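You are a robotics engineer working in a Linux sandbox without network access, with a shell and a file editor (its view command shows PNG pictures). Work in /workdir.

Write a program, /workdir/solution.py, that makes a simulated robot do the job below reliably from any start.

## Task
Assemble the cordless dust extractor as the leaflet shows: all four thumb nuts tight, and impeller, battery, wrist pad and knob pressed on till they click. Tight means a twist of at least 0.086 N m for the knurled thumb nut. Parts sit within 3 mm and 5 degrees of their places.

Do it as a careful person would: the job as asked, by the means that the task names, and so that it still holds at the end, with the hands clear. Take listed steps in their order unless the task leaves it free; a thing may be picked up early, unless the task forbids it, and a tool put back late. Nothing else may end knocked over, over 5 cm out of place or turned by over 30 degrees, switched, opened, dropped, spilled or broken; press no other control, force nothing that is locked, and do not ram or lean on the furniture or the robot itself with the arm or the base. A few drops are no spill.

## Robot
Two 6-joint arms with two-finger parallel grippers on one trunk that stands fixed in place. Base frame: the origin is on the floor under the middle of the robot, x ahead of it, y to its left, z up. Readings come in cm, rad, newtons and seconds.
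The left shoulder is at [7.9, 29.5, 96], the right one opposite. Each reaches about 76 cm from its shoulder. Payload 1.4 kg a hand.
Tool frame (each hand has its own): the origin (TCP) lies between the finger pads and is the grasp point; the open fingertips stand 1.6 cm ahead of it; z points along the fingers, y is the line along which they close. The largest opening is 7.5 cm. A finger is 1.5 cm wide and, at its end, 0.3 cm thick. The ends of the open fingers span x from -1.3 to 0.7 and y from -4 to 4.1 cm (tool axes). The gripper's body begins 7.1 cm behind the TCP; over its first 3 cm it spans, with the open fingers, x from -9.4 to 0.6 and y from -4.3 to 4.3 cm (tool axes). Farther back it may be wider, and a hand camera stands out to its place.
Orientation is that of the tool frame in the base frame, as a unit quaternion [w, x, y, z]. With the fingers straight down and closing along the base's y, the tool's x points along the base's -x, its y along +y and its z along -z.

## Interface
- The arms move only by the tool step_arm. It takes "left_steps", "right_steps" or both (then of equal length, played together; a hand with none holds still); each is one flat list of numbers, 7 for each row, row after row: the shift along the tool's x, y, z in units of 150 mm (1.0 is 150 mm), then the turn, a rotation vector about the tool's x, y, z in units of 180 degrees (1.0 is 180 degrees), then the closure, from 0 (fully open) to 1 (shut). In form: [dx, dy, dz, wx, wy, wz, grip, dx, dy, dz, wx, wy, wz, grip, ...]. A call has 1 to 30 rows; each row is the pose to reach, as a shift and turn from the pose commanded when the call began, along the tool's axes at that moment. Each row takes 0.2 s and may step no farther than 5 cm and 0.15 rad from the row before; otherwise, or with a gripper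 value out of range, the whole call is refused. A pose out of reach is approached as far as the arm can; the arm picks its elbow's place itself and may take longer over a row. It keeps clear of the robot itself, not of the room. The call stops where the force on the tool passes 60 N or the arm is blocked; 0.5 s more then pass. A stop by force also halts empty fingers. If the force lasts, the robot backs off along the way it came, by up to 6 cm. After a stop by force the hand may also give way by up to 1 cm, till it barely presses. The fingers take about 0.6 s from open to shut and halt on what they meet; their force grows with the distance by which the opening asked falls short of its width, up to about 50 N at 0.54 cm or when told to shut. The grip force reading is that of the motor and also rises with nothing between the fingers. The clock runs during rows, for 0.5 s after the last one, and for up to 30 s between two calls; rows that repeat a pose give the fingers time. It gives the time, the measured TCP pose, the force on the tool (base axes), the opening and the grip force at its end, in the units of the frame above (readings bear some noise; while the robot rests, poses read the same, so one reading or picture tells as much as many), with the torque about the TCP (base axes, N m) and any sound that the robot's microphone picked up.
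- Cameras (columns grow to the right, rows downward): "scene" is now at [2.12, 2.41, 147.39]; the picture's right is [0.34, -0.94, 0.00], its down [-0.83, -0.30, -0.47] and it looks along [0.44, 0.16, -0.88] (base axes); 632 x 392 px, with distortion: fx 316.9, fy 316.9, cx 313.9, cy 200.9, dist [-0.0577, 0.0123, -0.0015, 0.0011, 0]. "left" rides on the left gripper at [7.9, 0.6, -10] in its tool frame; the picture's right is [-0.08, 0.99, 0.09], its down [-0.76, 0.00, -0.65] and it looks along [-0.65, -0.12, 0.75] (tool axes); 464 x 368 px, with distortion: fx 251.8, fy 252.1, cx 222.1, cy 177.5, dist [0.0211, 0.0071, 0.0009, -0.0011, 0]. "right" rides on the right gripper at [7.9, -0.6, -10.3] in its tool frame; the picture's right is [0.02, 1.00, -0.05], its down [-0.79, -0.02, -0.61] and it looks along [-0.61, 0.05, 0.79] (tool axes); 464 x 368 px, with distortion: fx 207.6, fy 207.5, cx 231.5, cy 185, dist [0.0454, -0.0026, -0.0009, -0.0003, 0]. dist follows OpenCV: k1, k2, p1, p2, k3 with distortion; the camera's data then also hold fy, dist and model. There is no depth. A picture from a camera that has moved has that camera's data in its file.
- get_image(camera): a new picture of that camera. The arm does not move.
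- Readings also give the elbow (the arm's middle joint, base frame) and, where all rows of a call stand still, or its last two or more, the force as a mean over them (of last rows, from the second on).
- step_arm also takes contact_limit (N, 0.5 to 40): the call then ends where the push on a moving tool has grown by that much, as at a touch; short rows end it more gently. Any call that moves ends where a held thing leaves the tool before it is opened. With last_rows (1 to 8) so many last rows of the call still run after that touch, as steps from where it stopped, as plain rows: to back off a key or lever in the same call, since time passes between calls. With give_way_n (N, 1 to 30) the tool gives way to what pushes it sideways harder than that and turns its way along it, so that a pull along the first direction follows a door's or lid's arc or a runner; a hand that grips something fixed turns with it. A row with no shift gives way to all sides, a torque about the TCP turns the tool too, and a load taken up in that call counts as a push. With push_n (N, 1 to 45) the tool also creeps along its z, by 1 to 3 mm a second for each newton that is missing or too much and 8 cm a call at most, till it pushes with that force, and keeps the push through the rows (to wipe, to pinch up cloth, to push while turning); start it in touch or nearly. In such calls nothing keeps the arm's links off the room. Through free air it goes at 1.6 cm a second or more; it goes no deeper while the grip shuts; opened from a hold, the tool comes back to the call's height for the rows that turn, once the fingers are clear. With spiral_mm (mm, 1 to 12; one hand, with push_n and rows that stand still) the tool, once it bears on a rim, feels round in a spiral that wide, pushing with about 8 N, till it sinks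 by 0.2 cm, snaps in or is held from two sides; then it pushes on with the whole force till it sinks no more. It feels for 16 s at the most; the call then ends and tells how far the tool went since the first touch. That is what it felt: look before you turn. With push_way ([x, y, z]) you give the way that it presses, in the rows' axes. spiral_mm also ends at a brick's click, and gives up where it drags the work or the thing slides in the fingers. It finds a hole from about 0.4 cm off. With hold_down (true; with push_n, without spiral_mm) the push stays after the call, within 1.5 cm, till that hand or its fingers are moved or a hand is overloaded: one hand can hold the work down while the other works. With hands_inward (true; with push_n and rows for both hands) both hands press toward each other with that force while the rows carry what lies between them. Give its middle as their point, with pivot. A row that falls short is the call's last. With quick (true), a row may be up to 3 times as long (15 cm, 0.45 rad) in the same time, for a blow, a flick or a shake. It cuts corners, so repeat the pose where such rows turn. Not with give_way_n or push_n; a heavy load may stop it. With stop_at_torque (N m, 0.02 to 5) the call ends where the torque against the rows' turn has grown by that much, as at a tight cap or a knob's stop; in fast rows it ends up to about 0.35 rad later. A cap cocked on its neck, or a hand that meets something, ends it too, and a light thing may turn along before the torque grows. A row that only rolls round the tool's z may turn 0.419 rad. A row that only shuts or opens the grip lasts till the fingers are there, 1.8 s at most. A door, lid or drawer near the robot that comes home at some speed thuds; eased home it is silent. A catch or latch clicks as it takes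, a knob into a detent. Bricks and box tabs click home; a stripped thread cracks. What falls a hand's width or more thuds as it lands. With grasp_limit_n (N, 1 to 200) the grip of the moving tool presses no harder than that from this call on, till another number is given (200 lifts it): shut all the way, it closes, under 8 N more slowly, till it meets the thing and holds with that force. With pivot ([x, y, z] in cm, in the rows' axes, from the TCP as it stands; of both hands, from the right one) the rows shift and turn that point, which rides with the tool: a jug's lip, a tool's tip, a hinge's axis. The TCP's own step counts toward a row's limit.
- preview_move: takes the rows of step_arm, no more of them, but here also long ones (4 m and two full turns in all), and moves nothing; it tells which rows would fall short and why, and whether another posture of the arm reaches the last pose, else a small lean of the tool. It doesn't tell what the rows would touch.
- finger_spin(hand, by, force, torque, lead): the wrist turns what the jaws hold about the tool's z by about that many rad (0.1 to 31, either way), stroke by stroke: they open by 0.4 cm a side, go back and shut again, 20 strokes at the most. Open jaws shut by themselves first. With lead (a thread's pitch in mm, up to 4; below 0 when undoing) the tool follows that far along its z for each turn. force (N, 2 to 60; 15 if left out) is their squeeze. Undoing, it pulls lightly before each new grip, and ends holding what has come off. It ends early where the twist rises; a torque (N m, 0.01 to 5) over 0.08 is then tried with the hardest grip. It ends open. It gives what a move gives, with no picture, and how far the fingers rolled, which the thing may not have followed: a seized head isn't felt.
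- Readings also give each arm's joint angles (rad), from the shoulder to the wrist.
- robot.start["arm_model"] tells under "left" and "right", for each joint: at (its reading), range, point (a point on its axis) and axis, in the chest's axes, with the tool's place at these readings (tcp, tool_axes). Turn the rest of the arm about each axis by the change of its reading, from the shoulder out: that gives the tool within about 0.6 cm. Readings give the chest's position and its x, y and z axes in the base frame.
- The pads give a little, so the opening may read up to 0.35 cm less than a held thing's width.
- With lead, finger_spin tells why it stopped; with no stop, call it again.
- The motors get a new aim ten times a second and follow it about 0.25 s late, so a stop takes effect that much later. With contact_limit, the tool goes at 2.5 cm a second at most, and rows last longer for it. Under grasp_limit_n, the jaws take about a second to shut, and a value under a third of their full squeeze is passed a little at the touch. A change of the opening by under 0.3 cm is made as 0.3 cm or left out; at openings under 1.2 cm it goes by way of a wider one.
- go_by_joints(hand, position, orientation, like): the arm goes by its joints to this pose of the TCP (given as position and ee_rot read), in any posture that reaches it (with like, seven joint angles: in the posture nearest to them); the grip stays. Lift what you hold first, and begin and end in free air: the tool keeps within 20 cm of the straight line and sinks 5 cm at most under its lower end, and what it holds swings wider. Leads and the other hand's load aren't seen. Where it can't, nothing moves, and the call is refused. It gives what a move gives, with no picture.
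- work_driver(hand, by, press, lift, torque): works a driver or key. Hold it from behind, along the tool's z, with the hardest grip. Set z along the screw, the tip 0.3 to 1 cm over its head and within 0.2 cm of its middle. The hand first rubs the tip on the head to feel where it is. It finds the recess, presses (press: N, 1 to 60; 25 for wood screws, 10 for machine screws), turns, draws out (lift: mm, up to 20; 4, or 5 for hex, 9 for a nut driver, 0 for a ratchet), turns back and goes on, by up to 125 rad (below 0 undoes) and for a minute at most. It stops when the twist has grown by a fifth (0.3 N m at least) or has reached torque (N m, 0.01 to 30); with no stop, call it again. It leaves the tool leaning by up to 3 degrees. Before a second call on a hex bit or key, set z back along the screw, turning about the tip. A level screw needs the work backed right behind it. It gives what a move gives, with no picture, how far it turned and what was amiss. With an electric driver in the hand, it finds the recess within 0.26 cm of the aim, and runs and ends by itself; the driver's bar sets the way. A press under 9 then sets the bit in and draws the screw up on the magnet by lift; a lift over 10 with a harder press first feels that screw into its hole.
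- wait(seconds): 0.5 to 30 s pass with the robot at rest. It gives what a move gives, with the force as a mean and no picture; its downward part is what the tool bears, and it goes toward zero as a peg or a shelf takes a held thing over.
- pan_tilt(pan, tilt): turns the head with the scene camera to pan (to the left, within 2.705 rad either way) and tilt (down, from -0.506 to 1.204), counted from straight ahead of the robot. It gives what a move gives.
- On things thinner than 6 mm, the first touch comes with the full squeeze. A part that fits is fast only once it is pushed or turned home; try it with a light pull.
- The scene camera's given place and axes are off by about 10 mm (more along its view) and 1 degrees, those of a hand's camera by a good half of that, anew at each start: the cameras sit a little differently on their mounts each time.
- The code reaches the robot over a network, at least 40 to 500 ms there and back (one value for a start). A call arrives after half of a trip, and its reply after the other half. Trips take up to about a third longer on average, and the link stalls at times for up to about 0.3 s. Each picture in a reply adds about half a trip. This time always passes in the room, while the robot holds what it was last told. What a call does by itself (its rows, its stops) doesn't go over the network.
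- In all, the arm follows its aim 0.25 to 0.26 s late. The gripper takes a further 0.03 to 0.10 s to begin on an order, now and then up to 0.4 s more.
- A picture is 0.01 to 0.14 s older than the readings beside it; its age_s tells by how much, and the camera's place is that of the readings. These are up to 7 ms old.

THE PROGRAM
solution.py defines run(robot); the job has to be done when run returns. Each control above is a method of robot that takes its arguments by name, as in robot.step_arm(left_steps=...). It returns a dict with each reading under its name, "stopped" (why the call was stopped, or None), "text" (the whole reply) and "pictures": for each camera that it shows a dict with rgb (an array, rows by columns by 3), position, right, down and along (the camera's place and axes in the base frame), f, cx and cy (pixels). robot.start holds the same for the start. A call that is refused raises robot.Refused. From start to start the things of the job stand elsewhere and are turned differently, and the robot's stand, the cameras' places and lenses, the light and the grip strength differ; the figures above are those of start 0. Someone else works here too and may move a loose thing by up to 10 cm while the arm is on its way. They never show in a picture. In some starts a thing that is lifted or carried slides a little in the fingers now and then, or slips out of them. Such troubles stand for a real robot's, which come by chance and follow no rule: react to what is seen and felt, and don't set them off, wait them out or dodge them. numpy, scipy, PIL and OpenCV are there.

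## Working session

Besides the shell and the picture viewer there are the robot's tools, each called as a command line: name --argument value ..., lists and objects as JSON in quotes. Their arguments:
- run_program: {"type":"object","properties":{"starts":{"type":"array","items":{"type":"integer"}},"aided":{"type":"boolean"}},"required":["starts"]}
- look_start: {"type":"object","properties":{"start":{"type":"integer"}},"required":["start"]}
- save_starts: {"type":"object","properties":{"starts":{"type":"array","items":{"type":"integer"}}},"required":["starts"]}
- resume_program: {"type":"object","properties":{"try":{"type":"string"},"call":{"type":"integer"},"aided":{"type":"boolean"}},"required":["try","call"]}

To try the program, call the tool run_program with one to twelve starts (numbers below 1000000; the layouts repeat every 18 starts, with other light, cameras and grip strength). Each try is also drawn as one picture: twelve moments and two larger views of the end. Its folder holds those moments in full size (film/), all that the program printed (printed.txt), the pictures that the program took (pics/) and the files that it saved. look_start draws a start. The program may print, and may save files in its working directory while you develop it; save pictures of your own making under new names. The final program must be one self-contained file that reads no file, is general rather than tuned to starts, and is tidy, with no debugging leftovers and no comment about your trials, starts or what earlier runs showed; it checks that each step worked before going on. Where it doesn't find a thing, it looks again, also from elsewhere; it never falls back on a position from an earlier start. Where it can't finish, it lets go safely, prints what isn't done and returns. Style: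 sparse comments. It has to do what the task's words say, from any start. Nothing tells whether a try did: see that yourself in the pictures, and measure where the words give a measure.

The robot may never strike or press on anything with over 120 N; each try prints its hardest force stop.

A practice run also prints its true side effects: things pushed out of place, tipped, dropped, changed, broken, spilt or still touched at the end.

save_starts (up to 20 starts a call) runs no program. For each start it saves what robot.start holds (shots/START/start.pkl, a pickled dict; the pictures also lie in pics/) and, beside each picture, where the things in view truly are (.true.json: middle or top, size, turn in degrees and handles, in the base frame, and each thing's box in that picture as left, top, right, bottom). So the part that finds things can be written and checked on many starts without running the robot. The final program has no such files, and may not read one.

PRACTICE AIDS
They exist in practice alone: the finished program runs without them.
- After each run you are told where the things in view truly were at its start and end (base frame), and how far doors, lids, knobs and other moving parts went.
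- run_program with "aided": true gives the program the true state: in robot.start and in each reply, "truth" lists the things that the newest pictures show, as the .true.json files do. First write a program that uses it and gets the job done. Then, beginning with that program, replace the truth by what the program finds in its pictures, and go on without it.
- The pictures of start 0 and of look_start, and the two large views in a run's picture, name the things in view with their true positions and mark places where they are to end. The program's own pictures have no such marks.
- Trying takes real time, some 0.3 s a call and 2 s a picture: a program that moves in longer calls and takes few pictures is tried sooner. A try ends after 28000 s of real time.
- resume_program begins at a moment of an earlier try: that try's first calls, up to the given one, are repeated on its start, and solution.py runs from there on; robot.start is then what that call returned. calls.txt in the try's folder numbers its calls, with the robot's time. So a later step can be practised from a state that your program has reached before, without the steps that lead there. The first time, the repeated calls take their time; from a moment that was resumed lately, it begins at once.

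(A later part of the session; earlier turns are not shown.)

```bash
cd /workdir && cat src/e_arm.py src/c_parts.py
```

```text
# ---------------------------------------------------------------- one arm

class Trouble(Exception):
    """A step did not go as planned."""


class Arm:
    """Drives an arm by its joints, allowing for their friction and play. q is where the links stand."""

    PLAY = np.array([2.6, 1.0, 0.3, 0.8, 1.8, 2.0]) * 1e-3
    DRAG = np.array([8, 30, 15, 17, 18, 20]) * 1e-3
    STIFFNESS = np.array([80, 80, 80, 10, 10, 10.0])

    def __init__(self, robot, hand, sounds):
        self.robot, self.hand, self.side = robot, hand, 1 if hand == "left" else -1
        self.motor = read_joints(hand, self.side, robot.start)
        self.q, self.aim = self.motor.copy(), self.motor.copy()
        self.trail = np.outer([0, 1, -1], self.DRAG)
        self.stick = self.trail.copy()
        self.width = self.opening = robot.start[hand + "_grip_width"]
        self.first_view = View(robot.start["pictures"].get(hand) or robot.get_image(camera=hand)["pictures"][hand])
        self.cal = Calibration(self.side, inv(forward(self.side, self.q)) @ self.first_view.given)
        self.held, self.sounds, self.twist, self.bound_for = None, sounds, 0.0, self.tool
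        self.adrift = self.hemmed_in = False

    @property
    def tool(self):
        return self.cal.tool(self.q)

    def read(self, reply):
        self.reply = reply  #dev
        self.motor = read_joints(self.hand, self.side, reply)
        self.q = np.clip(self.q, self.motor - self.PLAY, self.motor + self.PLAY)
        self.width = reply[self.hand + "_grip_width"]
        self.twist = reply[self.hand + "_wrist_torque"][2]
        self.sounds.append(str(reply.get("heard", "")))
        why = reply["stopped"] or next((key for key in reply if "out of reach" in key), None)
        self.hemmed_in = "robot's body" in reply["text"]
        dev_reply(self, reply)  #dev
        if why:
            self.aim, self.adrift = self.motor.copy(), True
            raise Trouble(why)

    def resync(self):
        """After a stop, gives the robot an outright pose again for later rows to count from."""
        T = forward(self.side, self.motor)
        with contextlib.suppress(self.robot.Refused):
            reply = self.robot.go_by_joints(hand=self.hand, position=T[:3, 3].tolist(), orientation=to_quaternion(T[:3, :3]),
                                            like=np.insert(self.motor, 2, 0).tolist())
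            self.aim, self.adrift = self.motor.copy(), False
            self.read(reply)

    def play(self, aims, opening=None, **options):
        """Sends the motors through these aims."""
        self.opening = self.opening if opening is None else opening
        rows, last = [], self.aim
        for aim in aims:
            step = gap(forward(self.side, aim), forward(self.side, last))
            parts = int(max(norm(step[:3]) / 4.5, norm(step[3:]) / 0.14)) + 1
            rows += [last + (aim - last) * (k + 1) / parts for k in range(parts)]
            last = aim
        for first in range(0, len(rows), 30):
            origin, steps = inv(forward(self.side, self.aim)), []
            for self.aim in rows[first:first + 30]:
                T = origin @ forward(self.side, self.aim)
                steps += [*T[:3, 3] / 15, *rotvec(T[:3, :3]) / np.pi, np.clip(1 - self.opening / 7.5, 0, 1)]
            self.read(self.robot.step_arm(**{self.hand + "_steps": [float(x) for x in steps]}, **options))

    def ease(self, aim):
        """Nears an aim ever more slowly, so that the motors do not overshoot it."""
        self.play([aim + (self.aim - aim) * left for left in (0.5, 0.25, 0.11, 0.04, 0)])

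    def relax(self):
        """Lets a push die away."""
        self.play(np.linspace(self.aim, self.motor, 3 + int(abs(self.aim - self.motor).max() / 0.015))[1:])

    def back_off(self):
        """Draws away from the robot's own body."""
        self.play([self.aim + np.linalg.lstsq(self.jacobian(TIPS), [2, 0, 1, 0, 0, 0], rcond=None)[0]])

    def follow(self, path, opening=None, extra=0.0):
        """Leads the links along a path of joint angles, each motor aiming ahead by its friction."""
        aims, way, turn, last = [], np.zeros(6, int), self.q.copy(), self.q.copy()
        for q in path:
            now = np.where(abs(q - last) > 0.0006, np.sign(q - last), way).astype(int)
            turn = np.where(now != way, last, turn)
            way, last = now, np.where((q - last) * now > 0, q, last)
            aims.append(q + way * self.PLAY + self.trail[way, range(6)])
        before = self.motor
        self.play(np.array(aims) + extra, opening)
        ran = (abs(last - turn) > 0.02) & (abs(self.motor - before) > 0.008)
        if not np.any(extra):
            self.q = np.where(ran, self.motor - way * self.PLAY, self.q)
            lag = way * np.clip(way * (self.aim - self.motor), 0.4 * self.DRAG, 1.8 * self.DRAG)
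            self.trail[way, range(6)] += 0.5 * ran * (lag - self.trail[way, range(6)])

    def sweep(self, q0, q1, pace=4.0):
        """Rows of an even joint move in steps of up to pace cm, easing off at the end."""
        poses = [forward(self.side, q0 + (q1 - q0) * k / 6) for k in range(7)]
        steps = np.array([gap(a, b) for a, b in zip(poses[1:], poses)])
        n = int(6 * max(norm(steps[:, :3], axis=1).max(), norm(steps[:, 3:], axis=1).max() * 31) / pace) + 1
        return [q0 + (q1 - q0) * k / n for k in (*range(1, n), n - 0.4, n - 0.1, n)]

    def line(self, T, pace=2.0):
        """Rows of a straight move of the tool, as far as it can go."""
        start, path = self.tool, []
        step = gap(T, start)
        n = int(max(norm(step[:3]), 31 * norm(step[3:])) / pace) + 1
        for k in (*range(1, n), n - 0.4, n - 0.1, n):
            q = self.cal.joints(nudge(start, step * k / n), 0.02)
            if q is None:
                break
            path.append(q)
        return path or [self.q]

    def glide(self, T, opening=None, pace=2.0):
        self.follow(self.line(T, pace), opening)

    def rise(self, height, opening=None, pace=2.0):
        self.glide(above(self.tool, height), opening, pace)

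    def grip(self, opening, squeeze=200):
        self.play([self.motor] * (3 if opening else 7), opening, grasp_limit_n=float(squeeze))

    def jacobian(self, point):
        return jacobian(self.side, self.q, apply(forward(self.side, self.q), point))

    def landing(self, goal, point):
        """For a tool point that is to land as at goal by a dip of the shoulder alone:
        the miss as things stand, and the joint steps that mend it."""
        tool = self.tool
        here = apply(tool, point)
        error = np.r_[apply(goal, point) - here, gap(goal, tool)[3:]]
        J = self.jacobian(point)
        weight = np.array([100, 100, 100, 50, 50, 150])
        steps = np.linalg.lstsq(np.vstack([J * weight[:, None], np.diag([100, 0, 1e5, 20, 20, 20])]),
                                np.r_[error * weight, np.zeros(6)], rcond=None)[0]
        return error - J[:, 1] * error[2] / J[2, 1], steps

    def height(self, goal, point):
        return (apply(self.tool, point) - apply(goal, point))[2]

    def raised(self, q, height):
        """Joint angles q with the shoulder alone lifting the tool by height."""
        return q + np.eye(6)[1] * height / jacobian(self.side, q)[2, 1]

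    def undip(self, height):
        self.follow(self.sweep(self.q, self.raised(self.q, height), 1.0))

    def hover(self, goal, point, spare):
        """Comes straight down to where a short dip leads to goal."""
        q = self.cal.joints(goal)
        if q is None:
            raise Trouble("the place is out of reach")
        arc = jacobian(self.side, q)[:3, 1]
        height = np.clip(0.45 * abs(arc[2]) / norm(arc[:2]), 0.45, 0.85) + spare
        start = self.cal.tool(self.raised(q, height))
        if self.height(goal, point) < 1.5:
            self.rise(2 - self.height(goal, point), pace=1.0)
        if norm(gap(start, self.tool)[:2]) > 0.4 or self.height(goal, point) > 3.5:
            self.glide(shift(z=min(self.height(goal, point), 2.8) - height) @ start, pace=1.0)
        self.glide(start, pace=0.7)
        if self.height(goal, point) > height + 0.45:
            self.dip(shift(z=height) @ goal, point)

    def trim(self, goal, point, tolerance):
        """Mends the landing with the joints that move in fine steps."""
        for attempt in range(6):
            miss, steps = self.landing(goal, point)
            say("   trim", showgap(miss), steps * 1e3)  #dev
            way = (np.sign(steps) * (abs(steps) > [0.0012, 9, 9, tolerance / 30, tolerance / 25, 0.007])).astype(int)
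            near = norm(miss[:2]) < tolerance * (1 + 0.15 * attempt) and abs(miss[5]) < 0.009
            if near or not way.any() or self.height(goal, point) < 0.2:
                return
            wanted = np.where(way, self.q + steps + way * self.PLAY, self.motor)
            self.ease(wanted + self.stick[way, range(6)])
            lead = way * (self.stick[way, range(6)] + 0.6 * (wanted - self.motor))
            self.stick[way, range(6)] = way * np.clip(lead, 0.4 * self.DRAG, 1.8 * self.DRAG)

    def bearing(self, force, point):
        """How far ahead the motors must aim for a tool point to bear with this force."""
        return self.jacobian(point)[:3].T @ force / 100 / self.STIFFNESS

    def dip(self, goal, point, force=0.0):
        """Lowers the shoulder alone till the tool point is at its goal, and bears on it."""
        step = self.bearing(-force * UP, point)[1] - self.height(goal, point) / self.jacobian(point)[2, 1]
        aims = np.tile(self.motor, (5, 1))
        aims[:, 1] = self.q[1] + self.PLAY[1] + self.trail[1, 1] + step * np.array([0.25, 0.5, 0.75, 1, 1])
        self.play(aims)

    def lower(self, T, point):
        self.follow(self.line(T, 0.4), extra=self.bearing(-2 * UP, point))

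    def look(self):
        reply = self.robot.get_image(camera=self.hand)
        self.sounds.append(str(reply.get("heard", "")))
        if "heard" in reply: say("  !! look", reply["heard"])  #dev
        view = View(reply["pictures"][self.hand])
        view.q, view.width = self.q.copy(), self.width
        self.place(view)  #dev
        dev_view(self, view, reply)  #dev
        return self.place(view)

    def foresee(self, q):
        """A stand-in for the view from joint angles q, good for telling what it would show."""
        view = copy.copy(self.first_view)
        view.q, view.width = q, self.width
        return self.place(view)

    def place(self, view):
        view.tool = self.cal.tool(view.q)
        view.T = view.tool @ self.cal.mount
        view.fingers = (finger_shape(round(view.width, 2)), view.tool)
        return view

    def learn_fingers(self, view):
        """Notes where the camera sees its own fingers."""
        camera, view.T = view.T, self.cal.mount
        shape, prior = view.fingers[0], spread(0.8, 0.8, 1, 1)
        if self.cal.finger_fits:
            fit = Fit(view, shape, np.eye(4), prior)
        else:
            fit = search(view, shape, [shift(z=z) for z in (-0.7, 0, 0.7)], prior, radius=30, reaches=(10, 7, 4, 3, 2))
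        if fit and fit.share > 0.5:
            cov = np.linalg.inv(fit.info / 10 + prior) + np.linalg.inv(spread(0.03, 0.03, 0.3, 0.3))
            self.cal.finger_fits.append((inv(view.T) @ fit.T, np.linalg.inv(cov)))
        view.T = camera
        return fit


# ---------------------------------------------------------------- the parts, each with its origin under its middle

FAN, BAY, SHAFT = (0.0, 2.6), (-2.0, -6.2), (4.6, -6.2)
DECK, PLATE, STUD_TOP, SHAFT_TOP = 1.4, 1.9, 5.95, 2.6
HOLES = [(x, y) for x in (-3.575, 3.575) for y in (-3.575, 3.575)]
STUDS = [(FAN[0] + x, FAN[1] + y) for x, y in HOLES]


def chassis_shape():
    plate = [oblong(half, half, z, FAN) for half, z in ((5.45, DECK), (5.45, 1.76), (5.33, PLATE))]
    shape = [block(6.7, 9.2, DECK - 0.01, DECK, "light", corner=0.8, step=0.35),
             block(6.6, 9.1, 0, DECK - 0.1, corner=0.8, step=1), Solid(np.vstack(plate), "dark", step=0.3)]
    for s in (1, -1):
        shape += [block(0.15, 2.2, DECK, 2.5, "dark", (BAY[0] + 3.65 * s, BAY[1])),
                  block(0.5, 0.3, DECK, DECK + 0.02, "brass", (-4.5, BAY[1] + 0.8 * s), marking=True)]
        shape += [block(1.2, 0.15, DECK, 2.5, "dark", (BAY[0] + 2.6 * s, BAY[1] + 2.05 * t)) for t in (1, -1)]
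    return shape + [drum(0.2, PLATE, STUD_TOP, at=at, n=6) for at in STUDS] + [drum(0.3, DECK, SHAFT_TOP, at=SHAFT, n=6)]


@functools.lru_cache(64)
def finger_shape(width):
    cuts = [[(x, y + width / 2, z) for x in xs for y in ys] for z, xs, ys in (
        (1.37, (-0.61, 0.64), (0, 0.276)), (-1.34, (-2.88, 0.65), (0.068, 0.758)), (-5.3, (-6.95, 0.666), (0.483, 2.41)))]
    shape = []
    for s in (1, -1):
        tip, knuckle, root = np.array(cuts) * [1, s, 1]
        shape += [Solid([*tip, *knuckle], "dark", step=0.15),
                  Solid([*knuckle, *root], "dark", keep=lambda x, y, z: (x > 0) & (z > -4.5) | (z > -2), step=0.15)]
    return shape + [block(5.2, 5.5, -10, -5.3, at=(-4.4, 0), step=5)]


def four_sides(half, length, thickness):
    """Half sizes and middles of the four sides of a square."""
    return [((thickness, length)[::s], (half * t, 0)[::s]) for s in (1, -1) for t in (1, -1)]


def frame_shape():
    shape = [block(4.05, 4.05, 0, 2.5, "dark", corner=0.48, marking=True, step=0.25), drum(1.57, 0, 0.3),
             spot(3.81, 2.5, "mirror", n=64, step=0.4), spot(3.81, 0.01, "light", n=64, step=0.4),
             turned([(1.18, 0.75), (1.18, 1.56), (1.09, 1.65)], "orange")]
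    for k in range(16):
        u = ring(1, 0, n=16)[[k - 1, k], :2]
        wall = np.vstack([u * 3.88, u * np.minimum(4 / abs(u).max(1), 5.4)[:, None]])
        shape.append(Solid([(*xy, z) for xy in wall for z in (0, 2.48)], step=3))
    return shape + [spot(0.24, 2.5, "dark", at) for at in HOLES]


def impeller_shape():
    blade = [(1.6, -0.58, 0.45), (1.6, 0.285, 1.63), *np.linspace((3.6, -0.3, 0.07), (3.6, 0.415, 1.6), 4)]
    blade = [(r * np.cos(a), r * np.sin(a), z + d) for r, a, z in blade for d in (-0.04, 0.04)]
    return [turned([(1.6, 0), (1.6, 1.74), (1.35, 1.94)], "teal"), drum(0.99, 1.94, 3.15, "teal", n=16),
            *(Solid(apply(spin(k * 2 * np.pi / 7), blade), "teal", step=0.25) for k in range(7))]


def nut_shape():
    return [drum(0.48, 0, 0.36, "brass", step=0.1), drum(0.87, 0.36, 1.28, "brass", keep=lambda x, y, z: z < 1.25, step=0.1),
            drum(0.84, 1.27, 1.28, "mirror"), spot(0.21, 1.28, "dark", n=32), spot(0.21, 0.01, "dark", n=24)]


def battery_shape():
    levels = [(3.4 - d, 1.81 - d, 0.49 - d, h) for d, z in ((0.42, 0), (0.12, 0.12), (0, 0.42)) for h in (z, 1.9 - z)]
    return [rounded(levels, "blue"), patch(2.5, 1.31, 1.9, "light")]


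def pad_shape():
    cushion = [(4.01, 2.39, 1.2, 2.27), (4.01, 2.39, 1.2, 2.85), (3.92, 2.29, 1.2, 3), (3.66, 2.02, 1.2, 3.3), (2.6, 1.3, 1, 3.5)]
    return [block(4.15, 2.54, 0, 2.27, "light", corner=0.4), rounded(cushion, "pink")]


def hood_shape():
    return [block(5.8, 5.8, 0, 8.4, "white", corner=0.5, marking=True, step=0.3), patch(5.5, 5.5, 8.4, "dark", corner=0.2, step=0.3),
            *(block(*half, 0, 8.38, at=at, step=1) for half, at in four_sides(5.66, 5.58, 0.12)),
            *(block(*half, 6.76, 7.23, "pink", at, marking=True, step=0.5) for half, at in four_sides(5.8, 5.2, 0.005))]


def filter_shape():
    return [block(5.4, 5.4, 0, 0.9, "sky", corner=0.35, step=0.3), block(0.4, 2, 0.9, 2.1, "sky", marking=True),
            block(0.35, 1.9, 0.9, 2.05, step=1), *(patch(2.3, 5, 0.9, "paper", (x, 0), step=0.35) for x in (2.7, -2.7))]


def grille_shape():
    def off_spokes(x, y, z):
        return np.minimum(abs(x), abs(y)) > 0.45
    rings = ((5, "dark"), (4.63, "light"), (4.31, "dark"), (3.18, "light"), (2.86, "dark"))
    return [block(5.8, 5.8, 0.74, 0.75, "mirror", corner=0.5, step=0.3),
            drum(1.16, 0.75, 2.03, "dark", keep=lambda x, y, z: abs(z - 1.35) < 0.5, step=0.07),
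            *(patch(half, half, 0.75, paint, keep=off_spokes, step=0.7) for half, paint in rings)]


@dataclasses.dataclass(frozen=True)
class Hold:
    """The fingers come down with slack to spare, their tips at (x, y) and facing yaw, and close across width.
    One that stays lift above the usual height is a makeshift, only good for moving a thing out of a corner."""
    width: float
    x: float = 0.0
    y: float = 0.0
    yaw: float = 0.0
    slack: float = 1.4
    cost: float = 0.0
    lift: float = 0.0
    lean: float = 0.0
    give: float = 0.0

    @property
    def opening(self):
        return self.width + self.slack

    @property
    def letting_go(self):
        return self.width + min(self.slack, 0.8)

    def pose(self, floor, pitch):
        height = floor + self.lift + abs(np.sin(self.lean)) * self.opening / 2
        return pose(rot_z(self.yaw) @ rot([self.lean, 0, 0]), (self.x, self.y, height)) @ grip_pose(np.zeros(3), 0, pitch)


@dataclasses.dataclass(eq=False)
class Kind:
    """size: half length, half width, height, corner radius. fold: how many ways round it fits.
    floor: how high the fingertips hold it. give: how much narrower it may read in the grip."""
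    name: str
    shape: list
    size: tuple
    holds: tuple = ()
    fold: int = 24
    floor: float = 0.0
    squeeze: float = 30.0
    give: float = 0.35
    boxes: tuple = ()
    count: int = 1

    @property
    def small(self):
        return self.size[0] < 2

    @property
    def headroom(self):
        return self.size[2] - self.floor + 1.5

    def turns(self):
        return np.array([spin(2 * np.pi * k / self.fold) for k in range(self.fold)])


def round_holds(width):
    awkward = ((0, 0, 0.35), (-0.4, 0, 0.35), (0, 0, 0.5), (-0.4, 0, 0.5), (-0.65, 0, 0.45),
               (-0.3, 0.2, 0.2), (-0.2, 0.4, 0.05), (0, 0.55, 0.01), (0, 0.7, 0.01))
    makeshifts = (Hold(width, x, 0.3 * lean, slack=0.7, cost=6 * lift + 9 * abs(lean) + abs(x + 0.3), lift=lift, lean=lean)
                  for x, slant, lift in awkward for lean in {slant, -slant})
    return Hold(width), Hold(width, slack=0.7, cost=1), Hold(width, -0.4, slack=0.8, cost=2), *makeshifts


def hub_holds(width):
    return tuple(Hold(width, yaw=k * 15 * DEG) for k in range(6))


CHASSIS = Kind("chassis", chassis_shape(), (6.7, 9.2, 6, 0.8), fold=1, boxes=(
    ((0, 0), (6.7, 9.2, DECK, 0.8)), (FAN, (5.45, 5.45, PLATE, 0)), (SHAFT, (0.4, 0.4, SHAFT_TOP, 0.4)),
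    *(((BAY[0] + x, BAY[1]), (0.15, 2.2, 2.5, 0)) for x in (-3.65, 3.65)), *((at, (0.2, 0.2, STUD_TOP, 0.2)) for at in STUDS)))
STUD = Kind("stud", [], (0.2, 0.2, STUD_TOP, 0.2), (Hold(0.4, slack=2),), floor=3.8, squeeze=25)
SPOT = Kind("spot", [], (0, 0, 1, 0), tuple(Hold(0, slack=0.3, cost=3 * abs(lean), lean=lean) for lean in np.arange(-3, 4) * 0.28))
DAMPER = Kind("damper", [turned([(0.63, 0), (0.7, 0.07), (0.7, 0.93), (0.63, 1)], "orange"), spot(0.23, 0.93, "dark", n=32)],
              (0.7, 0.7, 1, 0.7), round_holds(1.4), squeeze=13, give=0.8, count=4)
NUT = Kind("thumb nut", nut_shape(), (0.88, 0.88, 1.3, 0.88), round_holds(1.75), squeeze=20, count=4)
KNOB = Kind("knob", [turned([(1.09, 0), (1.08, 1.36), (0.96, 1.48)], "dark"), spot(0.76, 1.48, "light", n=32)],
            (1.1, 1.1, 1.5, 1.1), round_holds(2.15))
FRAME = Kind("fan frame", frame_shape(), (4, 4, 2.5, 0.5), hub_holds(2.36), 4, floor=0.45, squeeze=40)
IMPELLER = Kind("impeller", impeller_shape(), (3.6, 3.6, 3.2, 3.6), (Hold(2.0),), floor=2.1, squeeze=45,
                boxes=(((0, 0), (3.6, 3.6, 1.7, 3.6)), ((0, 0), (1.3, 1.3, 3.2, 1.3))))
BATTERY = Kind("battery", battery_shape(), (3.45, 1.85, 1.9, 0.5),
               (Hold(3.7), Hold(3.7, slack=0.7, cost=1), Hold(6.85, yaw=np.pi / 2, slack=0.65, cost=2)), 2, floor=0.6)
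PAD = Kind("wrist pad", pad_shape(), (4.15, 2.55, 3.5, 0.4), (Hold(5.1), Hold(5.1, slack=0.7, cost=1)), 2, floor=0.9)
HOOD = Kind("hood", hood_shape(), (5.8, 5.8, 8.4, 0.5),
            tuple(Hold(0.3, x, y) for x in (0, -2.5) for y in (5.65, -5.65)), 4, floor=6.7, squeeze=45,
            boxes=tuple((at, (*half, 8.4, 0)) for half, at in four_sides(5.65, 5.8, 0.15)))
FILTER = Kind("filter", filter_shape(), (5.4, 5.4, 2.2, 0.3),
              (Hold(0.8, yaw=np.pi / 2), Hold(4.0, slack=1, cost=2),
               *(Hold(0.8, yaw=np.pi / 2, slack=1.1, cost=12 * abs(lean), lift=-0.1, lean=lean) for lean in (-0.35, -0.2, 0.2, 0.35))),
              2, floor=1.1, boxes=(((0, 0), (5.4, 5.4, 0.9, 0.3)), ((0, 0), (0.4, 2, 2.2, 0))))
GRILLE = Kind("grille", grille_shape(), (5.8, 5.8, 2.1, 0.5), hub_holds(2.3), 4, floor=0.9,
              boxes=(((0, 0), (5.8, 5.8, 0.75, 0.5)), ((0, 0), (1.2, 1.2, 2.1, 1.2))))
PEGS = [(-3.3, -17.5), *((-9.8, 12.8 + 4.57 * k) for k in range(4)), *((-9.4, -12.65 - 5.03 * k) for k in range(4))]
BOARD = Kind("board", [patch(14.36, 38.88, 0.9, "blue", step=0.5)], (14.5, 39, 0.9, 0), fold=2, boxes=(
    ((0, 0), (14.5, 39, 0.9, 0)), ((-1.3, 17), (1.3, 1.3, 1.3, 1.3)), *((at, (0.25, 0.25, 1.7, 0.25)) for at in PEGS)))
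SHELF = Kind("robot's shelf", [block(16.4, 58, 0, 6.8, step=50)], (16.2, 58, 6.6, 0))


@dataclasses.dataclass(eq=False)
class Thing:
    """T is where it lies, as seen from eye. Held by hold, it has the pose grip in the tool; fitted, seat on the chassis."""
    kind: Kind
    T: np.ndarray
    eye: np.ndarray = None
    hold: Hold = None
    grip: np.ndarray = None
    seat: np.ndarray = None
    tries: int = 0
    turned: float = 0.0
    drag: float = 0.15

    @property
    def body(self):
        return self.kind.shape, self.T

    @property
    def middle(self):
        return apply(self.T, [0, 0, self.kind.size[2] / 2])

    @property
    def lying(self):
        return self.kind.small and 0.3 < tilt_of(self.T) < 2.8

    def fills(self, width):
        return max(self.hold.width - self.hold.give - self.kind.give, 0.08) < width < self.hold.width + 0.3
```

```bash
cd /workdir && cat src/f_room.py src/g_eyes.py
```

```text
# ---------------------------------------------------------------- the room: what is where, and ways through it

TIPS = np.array([0, 0, 1.4])
SHELF_HEIGHT = 79
PITCHES = np.arange(-35, 41, 5) * DEG


def grip_pose(point, yaw, pitch):
    """The tool pose with the fingertips down at point, the fingers pointing outward by pitch."""
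    depth = max(0.6 * np.sin(pitch), -0.4 * np.sin(pitch)) + 0.45 * np.cos(pitch)
    return pose(rot_z(yaw) @ rot([0, -pitch, 0]) @ FINGERS_DOWN, point + depth * UP) @ shift(z=-1.15)


def above(T, rise):
    """A tool pose higher by rise, and a little farther out where it is close to the robot."""
    return shift(x=np.clip(19 - T[0, 3], 0, 1.5), z=rise) @ T


def lattice(*ranges):
    return np.array(list(itertools.product(*(np.linspace(*r) for r in ranges))))


@functools.lru_cache(64)
def finger_points(opening):
    heights, points = (-7.1, -5.5, -1.3, 1.6), []
    for z in np.linspace(1.6, -7.1, 12):
        back, thickness = np.interp(z, heights, (-9.2, -9.2, -3.2, -0.3)), np.interp(z, heights, (2.8, 2.45, 0.76, 0.3))
        points += [(x, s * (opening / 2 + y), z) for x in np.linspace(0.64, back, round(4.2 - 0.7 * z))
                   for s in (1, -1) for y in (0, thickness)]
    return np.array(points)


# Balls (x, y, z, radius) that fill the gripper's body and its camera.
HAND = np.vstack([lattice((-8.4, -0.2, 5), (-3.2, 3.2, 4), (-7.5, -9.5, 2), (1.5, 1.5, 1)),
                  [(8, 0, -11.6, 2.7), (4, 0, -12.5, 2.5), (-4.4, 0, -13, 4), (-4.4, 0, -17, 4.5)]])
SIGHT = np.linspace((7.9, 0, -10, 0.3), (2.4, 0, -2.2, 0.5), 8)


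def packed(boxes):
    """Boxes, given as pairs of a pose and a size as in Kind, made ready for box_distances."""
    return np.array([inv(T) for T, _ in boxes]), np.array([size for _, size in boxes], float)


def box_distances(boxes, points):
    frames, sizes = boxes
    x, y, z = (frames[:, :3, :3] @ points.T + frames[:, :3, 3:]).transpose(1, 0, 2)
    hx, hy, height, corner = sizes.T[..., None]
    x, y, up = abs(x) - (hx - corner), abs(y) - (hy - corner), abs(z - height / 2) - height / 2
    return outside(outside(x, y) - corner, up)


def outside(a, b):
    """The distance from a square corner, given those from its two sides."""
    return np.where((a > 0) & (b > 0), np.sqrt(a * a + b * b), np.maximum(a, b))


# The robot's own shelf and the feet of its arms, with the berth that it gives them.
OWN_BODY = packed([(shift(z=78.9), (16.4, 45, 6.8, 0)), *((shift(6, y, 84), (5.9, 5.9, 14, 5)) for y in (30, -30))])


class Room:
    def __init__(self, robot):
        self.robot, self.sounds = robot, []
        self.arms = [Arm(robot, hand, self.sounds) for hand in ("left", "right")]
        self.board = self.chassis = self.head = self.active = None
        self.shelf = Thing(SHELF, shift(z=SHELF_HEIGHT))
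        self.things, self.last_seen, self.spoiled = [], {}, []

    @property
    def level(self):
        return self.board.T[2, 3] + BOARD.size[2]

    @property
    def clicked(self):
        heard = "".join(self.sounds)
        return max(heard.rfind("snap"), heard.rfind("click")) > heard.rfind("pop")

    def boxes(self, *skip):
        """The table, the board and what lies on them."""
        boxes = [(shift(z=self.board.T[2, 3] - 20), (200, 200, 20, 0))]
        for thing in (self.board, *self.things):
            if thing not in skip and thing.grip is None:
                boxes += [(thing.T @ shift(*at), size) for at, size in thing.kind.boxes or [((0, 0), thing.kind.size)]]
        return boxes

    def obstacles(self, arm, *skip):
        leaflet = self.board.T @ shift(x=17.5) @ pose(rot([0, 33 * DEG, 0])) @ shift(x=10), (10, 24, 32, 0)
        other_hand = self.rest(-arm.side) @ shift(z=-30), (11, 7, 32, 0)
        table, _, *things = self.boxes(*skip)
        board = self.board.T, np.subtract(BOARD.size, (0.2, 0.2, 0.12, 0))  # a finger may brush its edge
        return packed([table, board, *things, leaflet, (self.shelf.T, SHELF.size), other_hand])

    @staticmethod
    def clearance(arm, q, opening, boxes, landing=False):
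        """Room left round the arm and its load. When landing, what lies lower than the fingertips is no matter to them."""
        T, (told, joints, _) = arm.cal.tool(q), chain(arm.side, q)
        balls, fingers = np.vstack([HAND, SIGHT]) if landing else HAND, finger_points(round(opening, 1))
        centres = np.vstack([apply(T, balls[:, :3]), np.linspace(joints[2], joints[3], 6)])
        room = (box_distances(boxes, centres) - np.r_[balls[:, 3], [5] * 6]).min()
        if told[0, 3] < 38:
            room = min(room, (box_distances(OWN_BODY, apply(told, HAND[:, :3])) - HAND[:, 3]).min(),
                       box_distances(OWN_BODY, apply(told, fingers)).min())
        points = apply(T, fingers)
        near = box_distances(boxes, T[None, :3, 3])[:, 0] < 20
        if landing:
            near &= boxes[0][:, 2] @ np.r_[points[points[:, 2].argmin()], 1] + 0.25 < boxes[1][:, 2]
        elif arm.held:
            hx, hy, height, _ = arm.held.kind.size
            n = int(hx) + 2
            points = np.vstack([points, apply(T @ arm.held.grip, lattice((-hx, hx, n), (-hy, hy, n), (0, height, 2)))])
        return box_distances((boxes[0][near], boxes[1][near]), points).min(initial=room)

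    def strain(self, arm, T, opening, boxes, rise, care=1.0, limit=np.inf):
        """How awkward it is to land the tool at T from rise above it; inf where it cannot be done or passes limit."""
        q = arm.cal.joints(T, 0.08 * care)
        if q is None:
            return np.inf
        strain = 0.1 / min(0.4, *(q - JOINT_LOW), *(JOINT_HIGH - q)) + 0.15 / (q[2] - 0.3) ** 2 + 0.15 * q[5] ** 2
        strain += (20 / norm((T[:3, 3] - shoulder(arm.side))[:2])) ** 2
        strain += 5 * sum(norm(gap(T, was)[:2]) < 2.5 and norm(gap(T, was)[3:]) < 0.4 for was in self.spoiled)
        high = arm.cal.joints(above(T, rise), 0.055 * care) if strain + 1 / 1.2 < limit else None
        if high is None:
            return np.inf
        room = self.clearance(arm, q, opening, boxes, True)
        if room > 0:
            room = min(room, self.clearance(arm, high, opening, boxes, True))
        return strain + 0.2 / (high[2] - 0.3) ** 2 + 1 / min(room, 1.2) if room > 0.12 * care ** 2 else np.inf

    def lifted(self, arm, q, height):
        """Joint angles near q with the tool at least this high over the board."""
        T = arm.cal.tool(q)
        out = unit((T[:3, 3] - shoulder(arm.side)) * [1, 1, 0])
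        for away, pitch in ((0, 0), (0, 0.15), (-3, 0.1), (3, 0.3), (0, 0.45), (6, 0.6), (9, 0.8)):
            step = np.r_[away * out + max(0, self.level + height - T[2, 3]) * UP, pitch * np.cross(out, UP)]
            raised = arm.cal.joints(nudge(T, step), 0.05)
            if raised is not None:
                return raised
        return q

    def travel(self, arm, T, opening=None):
        """Moves the tool to T through free air."""
        if arm is not self.active:
            self.park()
            self.active, arm.adrift = arm, True
        if arm.adrift:
            arm.resync()
        arm.bound_for, goal, boxes = T, arm.cal.joints(T, 0.02), self.obstacles(arm)
        if goal is None:
            raise Trouble("the place is out of reach")
        wide = arm.width if opening is None else max(arm.width, opening)
        ends = [(arm.cal.tool(q), self.clearance(arm, q, wide, boxes)) for q in (arm.q, goal)]

        def shortage(corners):
            worst = 0.0
            for q in (q for a, b in zip(corners, corners[1:]) for q in arm.sweep(a, b, 2.0)[:-2]):
                at = arm.cal.tool(q)[:3, 3]
                wanted = min(3, *(room - 0.3 + 0.2 * norm(at - end[:3, 3]) for end, room in ends))
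                worst = max(worst, wanted - self.clearance(arm, q, wide, boxes))
            return worst

        hub = arm.cal.joints(grip_pose(np.array([33, 18 * arm.side, self.level + 19]), -0.4 * arm.side, 0.3))
        routes = [[self.lifted(arm, arm.q, h), *via, self.lifted(arm, goal, h)]
                  for h, via in ((0, ()), (6, ()), (9, ()), (11, ()), (14, ()), (17, ()), (22, ()), (15, [hub]), (22, [hub]))]
        best = np.inf, None
        for route in routes:
            corners = [arm.q, *route, goal]
            best = min(best, (shortage(corners), corners), key=lambda option: option[0])
            if best[0] == 0:
                break
        short, corners = best
        say("travel", arm.hand, show(T), "short", short, "ends", ends[0][1], ends[1][1])  #dev
        if short > 2:
            raise Trouble("there is no free way")
        legs = [arm.sweep(a, b) for a, b in zip(corners, corners[1:]) if abs(a - b).max() > 0.002]
        arm.follow([q for leg in legs for q in leg] or [goal], opening)

    @staticmethod
    def rest(side):
        return grip_pose(np.array([26, 48 * side, 96]), 0.6 * side, 0.1)

    def park(self):
        if self.active:
            self.travel(self.active, self.rest(self.active.side))
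            self.active = None


# ---------------------------------------------------------------- finding things

TABLE_HEIGHT = 74.5
SHARP_RANGE = 36
TIPPED = lattice((43 * DEG, 90 * DEG, 2), (0, 345 * DEG, 24))
WARM = 1, 0, -1
SPECKS = ((WARM, (DAMPER, NUT)), ((0.25, 0.25, 0), (NUT,)), ((-0.17, -0.17, -0.17), (KNOB,)))


def flat(T):
    return pose(rot_z(yaw_of(T)), T[:3, 3])


def slide_to(T, z, eye):
    """T moved along the line of sight to the height z."""
    ray = T[:3, 3] - eye
    return shift(*ray * (z - T[2, 3]) / ray[2]) @ T


def find_board(view):
    """The best fit of the board to the bluish patches of a picture."""
    grid = lattice((5, 105, 201), (-75, 75, 301), (TABLE_HEIGHT, TABLE_HEIGHT, 1)).reshape(201, 301, 3)
    colour = cv2.blur(view.sample(view.project(grid)), (3, 3))
    blue = (colour[..., 2] - colour[..., 0]) / (colour.sum(2) + 60)
    guesses = []
    for share in (88, 90, 92):
        mask = cv2.morphologyEx(np.uint8(blue > np.percentile(blue, share)), cv2.MORPH_OPEN, np.ones((3, 3)))
        _, labels, stats, _ = cv2.connectedComponentsWithStats(mask)
        middle, (a, b), angle = cv2.minAreaRect(np.float32(grid[labels == 1 + stats[1:, 4].argmax()][:, :2]))
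        yaw = wrap((angle + 90 * (a > b)) * DEG, np.pi)
        guesses += [pose(rot_z(yaw + k * 1.5 * DEG), (*middle, TABLE_HEIGHT + z)) for k in range(-2, 3) for z in (-2, 0, 2)]
    return search(view, BOARD.shape, guesses, spread(2, 1, 0.5, 3), radius=40, tries=5)


def tipped(kind, tilt, yaw):
    """The pose of a small part that rests at the origin with its top tipped toward yaw."""
    radius, half = kind.size[0], kind.size[2] / 2
    height = max(half * abs(np.cos(tilt)) + 0.55 * radius * np.sin(tilt), radius * np.sin(tilt))
    return shift(z=height) @ spin(yaw) @ pose(rot([0, tilt, 0])) @ shift(z=-half)


def foot_of(kind, T):
    """The point on the ground under a small part."""
    middle = [0, 0, kind.size[2] / 2]
    return apply(T, middle) - apply(tipped(kind, tilt_of(T), 0), middle)


def resting(kind, T, eye, board, margin):
    """The poses in which a large part seen at T can rest: on the board, on the table, or across the board's edge."""
    table, step, poses = board[2, 3], BOARD.size[2], []
    for z in (step, 0, step / 2):
        here = slide_to(flat(T), table + z, eye)
        local = apply(inv(board), here[:3, 3])[:2]
        beyond = abs(local) - BOARD.size[:2]
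        side = beyond.argmax()
        out, beyond = board[:3, side] * np.sign(local[side]), beyond[side]
        half = abs(out @ here[:3, :2]) @ np.subtract(kind.size[:2], kind.size[3]) + kind.size[3]
        if z == step and beyond < margin or z == 0 and beyond > half - margin:
            poses.append(here)
        elif z == step / 2 and -margin < beyond < half + margin:
            tilt = step / (beyond + half)
            poses.append(nudge(slide_to(here, table + half * tilt, eye), np.r_[0, 0, 0, tilt * np.cross(UP, out)]))
    return poses


def perches(point, eye, boxes, margin):
    """Where the line of sight through a point meets the top of a box with room for a small part, the likeliest first."""
    frames, sizes = boxes
    broad = np.flatnonzero(sizes[:, :2].min(1) > 1.5)
    up, ray = frames[broad, 2], point - eye
    points = eye + np.outer((sizes[broad, 2] - up[:, :3] @ eye - up[:, 3]) / (up[:, :3] @ ray), ray)
    doubt = np.maximum(box_distances(boxes, points)[broad].diagonal(), 0.5 - box_distances(boxes, points + 0.6 * UP).min(0))
    return sorted(points[doubt < doubt.min() + margin], key=lambda p: -p[2]) if doubt.min() < 0.29 else []


def perched(kind, T, eye, boxes, margin):
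    """The poses in which a small part seen at T can rest."""
    foot = foot_of(kind, T)
    return [shift(*point - foot) @ T for point in perches(foot, eye, boxes, margin)]


def specks(view, board, mix):
    """Points where something of a small part's size stands out in a mix of R, G and B."""
    grid = apply(board, lattice((-25, 17, 169), (-55, 55, 441), (1.2, 1.2, 1))).reshape(169, 441, 3)
    pixels = view.project(grid)
    level = cv2.GaussianBlur(np.log(np.maximum(view.sample(pixels), 0) + 15) @ np.float32(mix), (0, 0), 0.8)
    for operation, size in ((cv2.MORPH_CLOSE, 7 if sum(mix) < 0 else 5), (cv2.MORPH_TOPHAT, 15), (cv2.MORPH_OPEN, 5 if sum(mix) else 3)):
        level = cv2.morphologyEx(level, operation, cv2.getStructuringElement(cv2.MORPH_ELLIPSE, (size, size)))
    level = cv2.GaussianBlur(level, (0, 0), 1.5)
    peaks = (level == cv2.dilate(level, np.ones((7, 7)))) & (level > 0.15) & view.inside(pixels, 10)
    return list(zip(level[peaks], grid[peaks]))


class Eyes(Room):
    def in_the_way(self, view, near, *skip):
        return [view.fingers, self.shelf.body] + [t.body for t in self.things if t not in skip and norm(t.T[:3, 3] - near) < 20]

    def loose(self, kind):
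        return [thing for thing in self.things if thing.kind is kind and thing.seat is None]

    def missing(self, kind):
        return sum(thing.kind is kind for thing in self.things) < kind.count

    def vacant(self, point, anywhere=False):
        """Whether a part that is not yet known could lie at this point; with anywhere, also on top of a large one."""
        x, y, _ = apply(inv(self.board.T), point)
        taken = [(pose(rot_z(yaw_of(t.T)), t.middle - 15 * UP), (*t.kind.size[:2], 30, t.kind.size[3]))
                 for t in self.things if t.kind.small or not anywhere]
        return -24 < x < 16.5 and abs(y) < 55 and not (taken and box_distances(packed(taken), point[None]).min() < 0.5)

    def find_large(self, view, kind, places):
        """The best fit of a large part within some 7 cm of any of the places, or None."""
        period = 2 * np.pi / (7 if kind is IMPELLER else kind.fold)
        eye, found, fits, tried = view.T[:3, 3], [], [], []
        for place, yaw in itertools.product(places, np.linspace(0, period, round(period / 0.2), endpoint=False)):
            if view.inside(view.project(place), -30):
                scale = view.focal[0] / norm(place - eye)
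                found += match(view, kind.shape, pose(rot_z(yaw), place), [view.fingers], 7.5 * scale, 1.2 if scale < 6 else 2, 2)
        for _, T in sorted(found, key=lambda m: -m[0]):
            at = slide_to(T, self.level, eye)[:3, 3]
            if len(tried) < 10 and sum(norm(at - p) < 3 for p in tried) < 3 and self.vacant(at) and view.inside(view.project(at)):
                tried.append(at)
                fits += [Fit(view, kind.shape, rest, spread(1, 0.1, 0.5, 6), self.in_the_way(view, at), (5, 3, 2, 2))
                         for rest in resting(kind, T, eye, self.board.T, 0.8)]
        fit = max(fits, key=merit, default=None)
        say("  large", view.n, kind.name, fit and (round(fit.share, 2), int(fit.count), show(fit.T))); dev_fit(view, kind, fit)  #dev
        return fit if fit and fit.share > 0.6 and fit.count > 30 else None

    def shows(self, view, point):
        eye = view.T[:3, 3]
        reach = first_hit(eye, unit(point + ring(0.6, 0, n=4) - eye), self.in_the_way(view, point))[0]
        return view.inside(view.project(point), 12) and reach.min() > norm(point - eye) - 1.5

    def leads(self, view, kinds, anywhere=False):
        """Points of a view that may be unknown small parts, the plainest first, each with the kinds it may be."""
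        boxes = packed(self.boxes())
        found = [(strength, point, [kind for kind in kinds if kind in suits])
                 for mix, suits in SPECKS if set(kinds) & set(suits) for strength, point in specks(view, self.board.T, mix)]
        for _, point, may_be in sorted(found, key=lambda lead: -lead[0]):
            for foot in perches(point - 0.6 * UP, view.T[:3, 3] - 0.6 * UP, boxes, 0.1)[:1] or [point - 0.6 * UP]:
                if self.vacant(foot, anywhere) and self.shows(view, foot + 0.6 * UP):
                    yield foot + 0.6 * UP, may_be

    @staticmethod
    def vote(kind, point, views, attitude, boxes):
        """How well a small part in an attitude (tilt, yaw) explains the views near a point: score, outline share, thing."""
        T, scores, fits = shift(*point - 0.6 * UP) @ tipped(kind, *attitude), [], []
        for view in views:
            radius = 1.2 * view.focal[0] / ((point - view.T[:3, 3]) @ view.T[:3, 2])
            for score, at in match(view, kind.shape, T, [view.fingers], radius, 1.0, 1):
                for rest in perched(kind, at, view.T[:3, 3], boxes, 0.1)[:1]:
                    scores.append(score)
                    fits.append(Fit(view, kind.shape, rest, spread(1, 0.03, 0.3, 3), [view.fingers], (2, 2)))
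        if 2 * len(fits) < max(len(views), 1):
            return 0, 0, None
        share, best = np.mean([fit.share for fit in fits]), max(fits, key=merit)
        T = min(perched(kind, best.T, best.eye, boxes, 0.2), default=best.T,
                key=lambda at: sum(off_line(at[:3, 3], fit.eye, fit.T[:3, 3]) for fit in fits if fit is not best))
        return np.mean(scores) * share ** 2 * (0.87 if attitude[0] else 1), share, Thing(kind, T, best.eye)

    def identify(self, kinds, point, views):
        """The best vote for a small part at a point, by the nearest views."""
        boxes = packed(self.boxes())
        near = sorted((v for v in views if self.shows(v, point) and norm(point - v.T[:3, 3]) < SHARP_RANGE),
                      key=lambda v: norm(point - v.T[:3, 3]))[:3]
        votes = [self.vote(kind, point, near, (tilt, 0), boxes) for kind in kinds for tilt in (0, np.pi)[:1 + (kind is not DAMPER)]]
        if 0.3 < max(vote[1] for vote in votes) < 0.88:
            votes += [self.vote(kind, point, near, at, boxes) for kind in kinds for at in TIPPED[24 * (kind is not NUT):]]
        score, share, thing = max(votes, key=lambda vote: vote[0])
        if share > 0.6 and thing.kind is NUT and thing.lying:  # on wood it has a faint outline, but a warmer colour
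            warmth = [max((strength for strength, at in specks(view, self.board.T, WARM)
                           if off_line(at, view.T[:3, 3], thing.middle) < 0.9), default=0) for view in near]
            score += 0.3 * min(np.mean(warmth), 0.5) - 0.04
        return score, share, thing

    def find_small(self, views, kinds, anywhere=False):
        """Adds the small parts of these kinds that the views show and that are not yet known."""
        votes, tried = [], []
        for view in views[::-1]:
            for point, may_be in self.leads(view, kinds, anywhere):
                may_be = [kind for kind in may_be if not any(kind is was and norm(point - at) < 1.2 for at, was in tried)]
                if may_be and norm(point - view.T[:3, 3]) < SHARP_RANGE:
                    tried += [(point, kind) for kind in may_be]
                    votes.append(self.identify(may_be, point, views))
        for score, share, thing in sorted((vote for vote in votes if vote[1] > 0.65), key=lambda vote: -vote[0]):
            say("  small", thing.kind.name, score, share, show(thing.T), self.vacant(thing.middle, anywhere)); DEV.setdefault("cand", []).append((score, share, thing.T, thing.kind, self.vacant(thing.middle, anywhere)))  #dev
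            likely = self.vacant(thing.middle) and tilt_of(thing.T) < 0.3
            if score > (0.4 if not self.missing(thing.kind) else 0.17 if likely else 0.23) and self.vacant(thing.middle, anywhere):
                self.things.append(thing)

    def find(self, views, kind, anywhere=False):
        if kind.small:
            self.find_small(views, [kind], anywhere)
            return
        places = apply(self.board.T, lattice((-15, 11, 3), (-40, 40, 7), (BOARD.size[2], BOARD.size[2], 1)))
        fit = max(filter(None, (self.find_large(view, kind, places) for view in views)), key=merit, default=None)
        if fit:
            self.things.append(Thing(kind, fit.T, fit.eye))

    def seek(self, kind, last_seen=None):
        """Looks about for a missing part: where it was last seen, from the head, and all over the table."""
        def pictures():
            if last_seen is not None and kind.small:
                yield self.glance(last_seen)
            view = self.overview()
            yield [view]
            points = [point for point, _ in itertools.islice(self.leads(view, [kind]), 5)]
            yield from map(self.glance, points if kind.small or last_seen is None else [last_seen])
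            if not self.loose(kind):
                points = apply(self.board.T, lattice((-16, 10, 3), (-40, 40, 5), (1.5, 1.5, 1)))
                yield from map(self.glance, sorted(points, key=lambda p: -p[1] if last_seen is None else norm(p - last_seen)))

        say("SEEK", kind.name, last_seen); DEV["tag"] = "seek " + kind.name  #dev
        for views in pictures():
            self.find(views, kind, last_seen is not None)
            if not self.missing(kind):
                return

    def take_bearings(self, pan):
        """Turns the head to the table, and sets its camera upright by the board."""
        self.robot.pan_tilt(pan=pan, tilt=1.1)
        reply = self.robot.get_image(camera="scene")
        view = View(reply["pictures"]["scene"])
        fit = find_board(view)
        if not fit or fit.share < 0.45:
            raise Trouble("the board is not in sight")
        upright = nudge(view.T, np.r_[0, 0, 0, np.cross(fit.T[:3, 2], UP)]) @ inv(view.T)
        self.board = Thing(BOARD, flat(upright @ fit.T))
        self.head = view.T = self.board.T @ inv(fit.T) @ view.T
        dev_view(None, view, reply)  #dev
        return view

    def sight_shelf(self, view):
        """Places the robot's own shelf by where its arms stand, and by its edge where that shows against the table."""
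        self.shelf.T = shift(*np.mean([arm.cal.x[:3] for arm in self.arms], 0) + SHELF_HEIGHT * UP)
        edge = patch(*SHELF.size[:3], "dark", keep=lambda x, y, z: (x > 0) & (abs(y) < 22), step=0.5)
        fit = Fit(view, [edge], self.shelf.T, spread(1, 0.001, 0.001, 1), (), (6, 4, 2))
        say("  shelf", fit.share, showgap(gap(fit.T, self.shelf.T)))  #dev
        if fit.share > 0.8 and abs(yaw_of(fit.T)) < 2.5 * DEG and abs(gap(fit.T, self.shelf.T)[0]) < 1.6:
            self.shelf.T = fit.T

    def overview(self):
        """A picture from the head; notes it if the board has slid."""
        self.park()
        reply = self.robot.get_image(camera="scene")
        view = View(reply["pictures"]["scene"])
        view.T = self.head
        guesses = [self.board.T @ spin(turn * DEG) for turn in (0, -2, 2, -4, 4)]
        fit = search(view, BOARD.shape, guesses, spread(1, 0.001, 0.001, 2), [self.shelf.body], 25)
        say("  board", fit.share, showgap(gap(fit.T, self.board.T)))  #dev
        if fit and fit.share > 0.45 and norm(gap(fit.T, self.board.T) * [1, 1, 0, 0, 0, 30]) > 0.3:
            self.board.T = slide_to(flat(fit.T), self.board.T[2, 3], fit.eye)
        dev_view(None, view, reply)  #dev
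        return view

    def look(self, arm):
        view = arm.look()
        if arm.held:
            arm.held.T = view.tool @ arm.held.grip
        return view

    def peer(self, arm, point, distance, slants, opening=None):
        """A picture of a point from the first slant (yaw, pitch, lean in degrees) that can be had, or None."""
        boxes = self.obstacles(arm)
        for yaw, pitch, lean in np.array(slants) * DEG:
            T = pose(rot_z(heading(arm.side, point) + yaw) @ rot([0, -pitch, 0]) @ rot([lean, 0, 0]) @ FINGERS_DOWN)
            T = shift(*point - apply(T @ arm.cal.mount, [0, -0.15 * distance, distance])) @ T
            T = shift(z=max(0, self.level + 12 - T[2, 3])) @ T
            q, sight = arm.cal.joints(T, 0.06), np.linspace(point, (T @ arm.cal.mount)[:3, 3], 10)[3:]
            if q is not None and self.clearance(arm, q, 7.5, boxes) > 2 and box_distances(boxes, sight).min() > 0.5:
                with contextlib.suppress(Trouble):
                    self.travel(arm, T, opening)
                    return self.look(arm)
        return None

    def glance(self, point):
        """Pictures of a point from two sides, by the handier arm."""
        tilts = sorted(itertools.product((10, -10, 30, -30, 50, 70), (0, 20, -20, 40, -40)), key=norm)
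        for arm in sorted(self.arms, key=lambda arm: norm(point - shoulder(arm.side)) - 15 * (arm is self.active)):
            looks = (self.peer(arm, point, 22, [(yaw, *tilt) for tilt in tilts], 1.6) for yaw in (-45, 45, 0))
            views = list(itertools.islice(filter(None, looks), 2))
            if views:
                return views
        return []

    def learn_chassis(self, arm, view):
        known, rough = self.chassis.T, len(arm.cal.sightings) < 3
        guesses = [known @ shift(z=z) @ spin(a * DEG) for z, a in lattice((-3, 3, 5), (-5, 5, 3))] if rough else [known]
        arm.place(view)
        fit = search(view, CHASSIS.shape, guesses, spread(2, 2, 4, 5), [view.fingers], 65 if rough else 25, 5, (9, 6, 4, 3, 2))
        say("cal", view.n, fit and (round(float(fit.share), 2), int(fit.count), showgap(gap(fit.T, known)))); dev_fit(view, CHASSIS, fit)  #dev
        if not fit or fit.share < 0.7:
            return False
        arm.cal.add(view.q, view, fit, known)
        arm.cal.solve()
        return True

    def calibrate(self, arm):
        """Looks at the chassis from several sides to learn how the arm and its camera truly stand."""
        views, missed = [], []
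        DEV["tag"] = "cal"  #dev
        for yaw, pitch, lean, opening in ((0, 0, 0, 7.5), (-35, 10, 0, 3), (-80, 15, 20, 2), (0, 25, 0, 1.6),
                                          (80, 15, -20, 2.5), (35, 10, 0, 3.5), (0, -15, 0, 5)):
            slants = [(yaw, pitch, lean), (yaw * 0.8, pitch + 10, lean * 1.3), (yaw * 0.7, pitch + 20, lean * 1.3), (yaw, pitch - 15, 0)]
            view = self.peer(arm, apply(self.chassis.T, [0, 0, DECK]), 25, slants, opening)
            if view:
                views.append(view)
                arm.learn_fingers(view)
                arm.cal.solve()
                if not self.learn_chassis(arm, view):
                    missed.append(view)
        for view in missed:
            self.learn_chassis(arm, view)
        say(arm.cal.x[:3], arm.cal.x[3:18] * 1e3, arm.cal.x[18:21], arm.cal.x[21:] * 1e3)  #dev
        if len(arm.cal.sightings) < 3:
            raise Trouble(f"the {arm.hand} hand cannot see the chassis")
        return [arm.place(view) for view in views]
```

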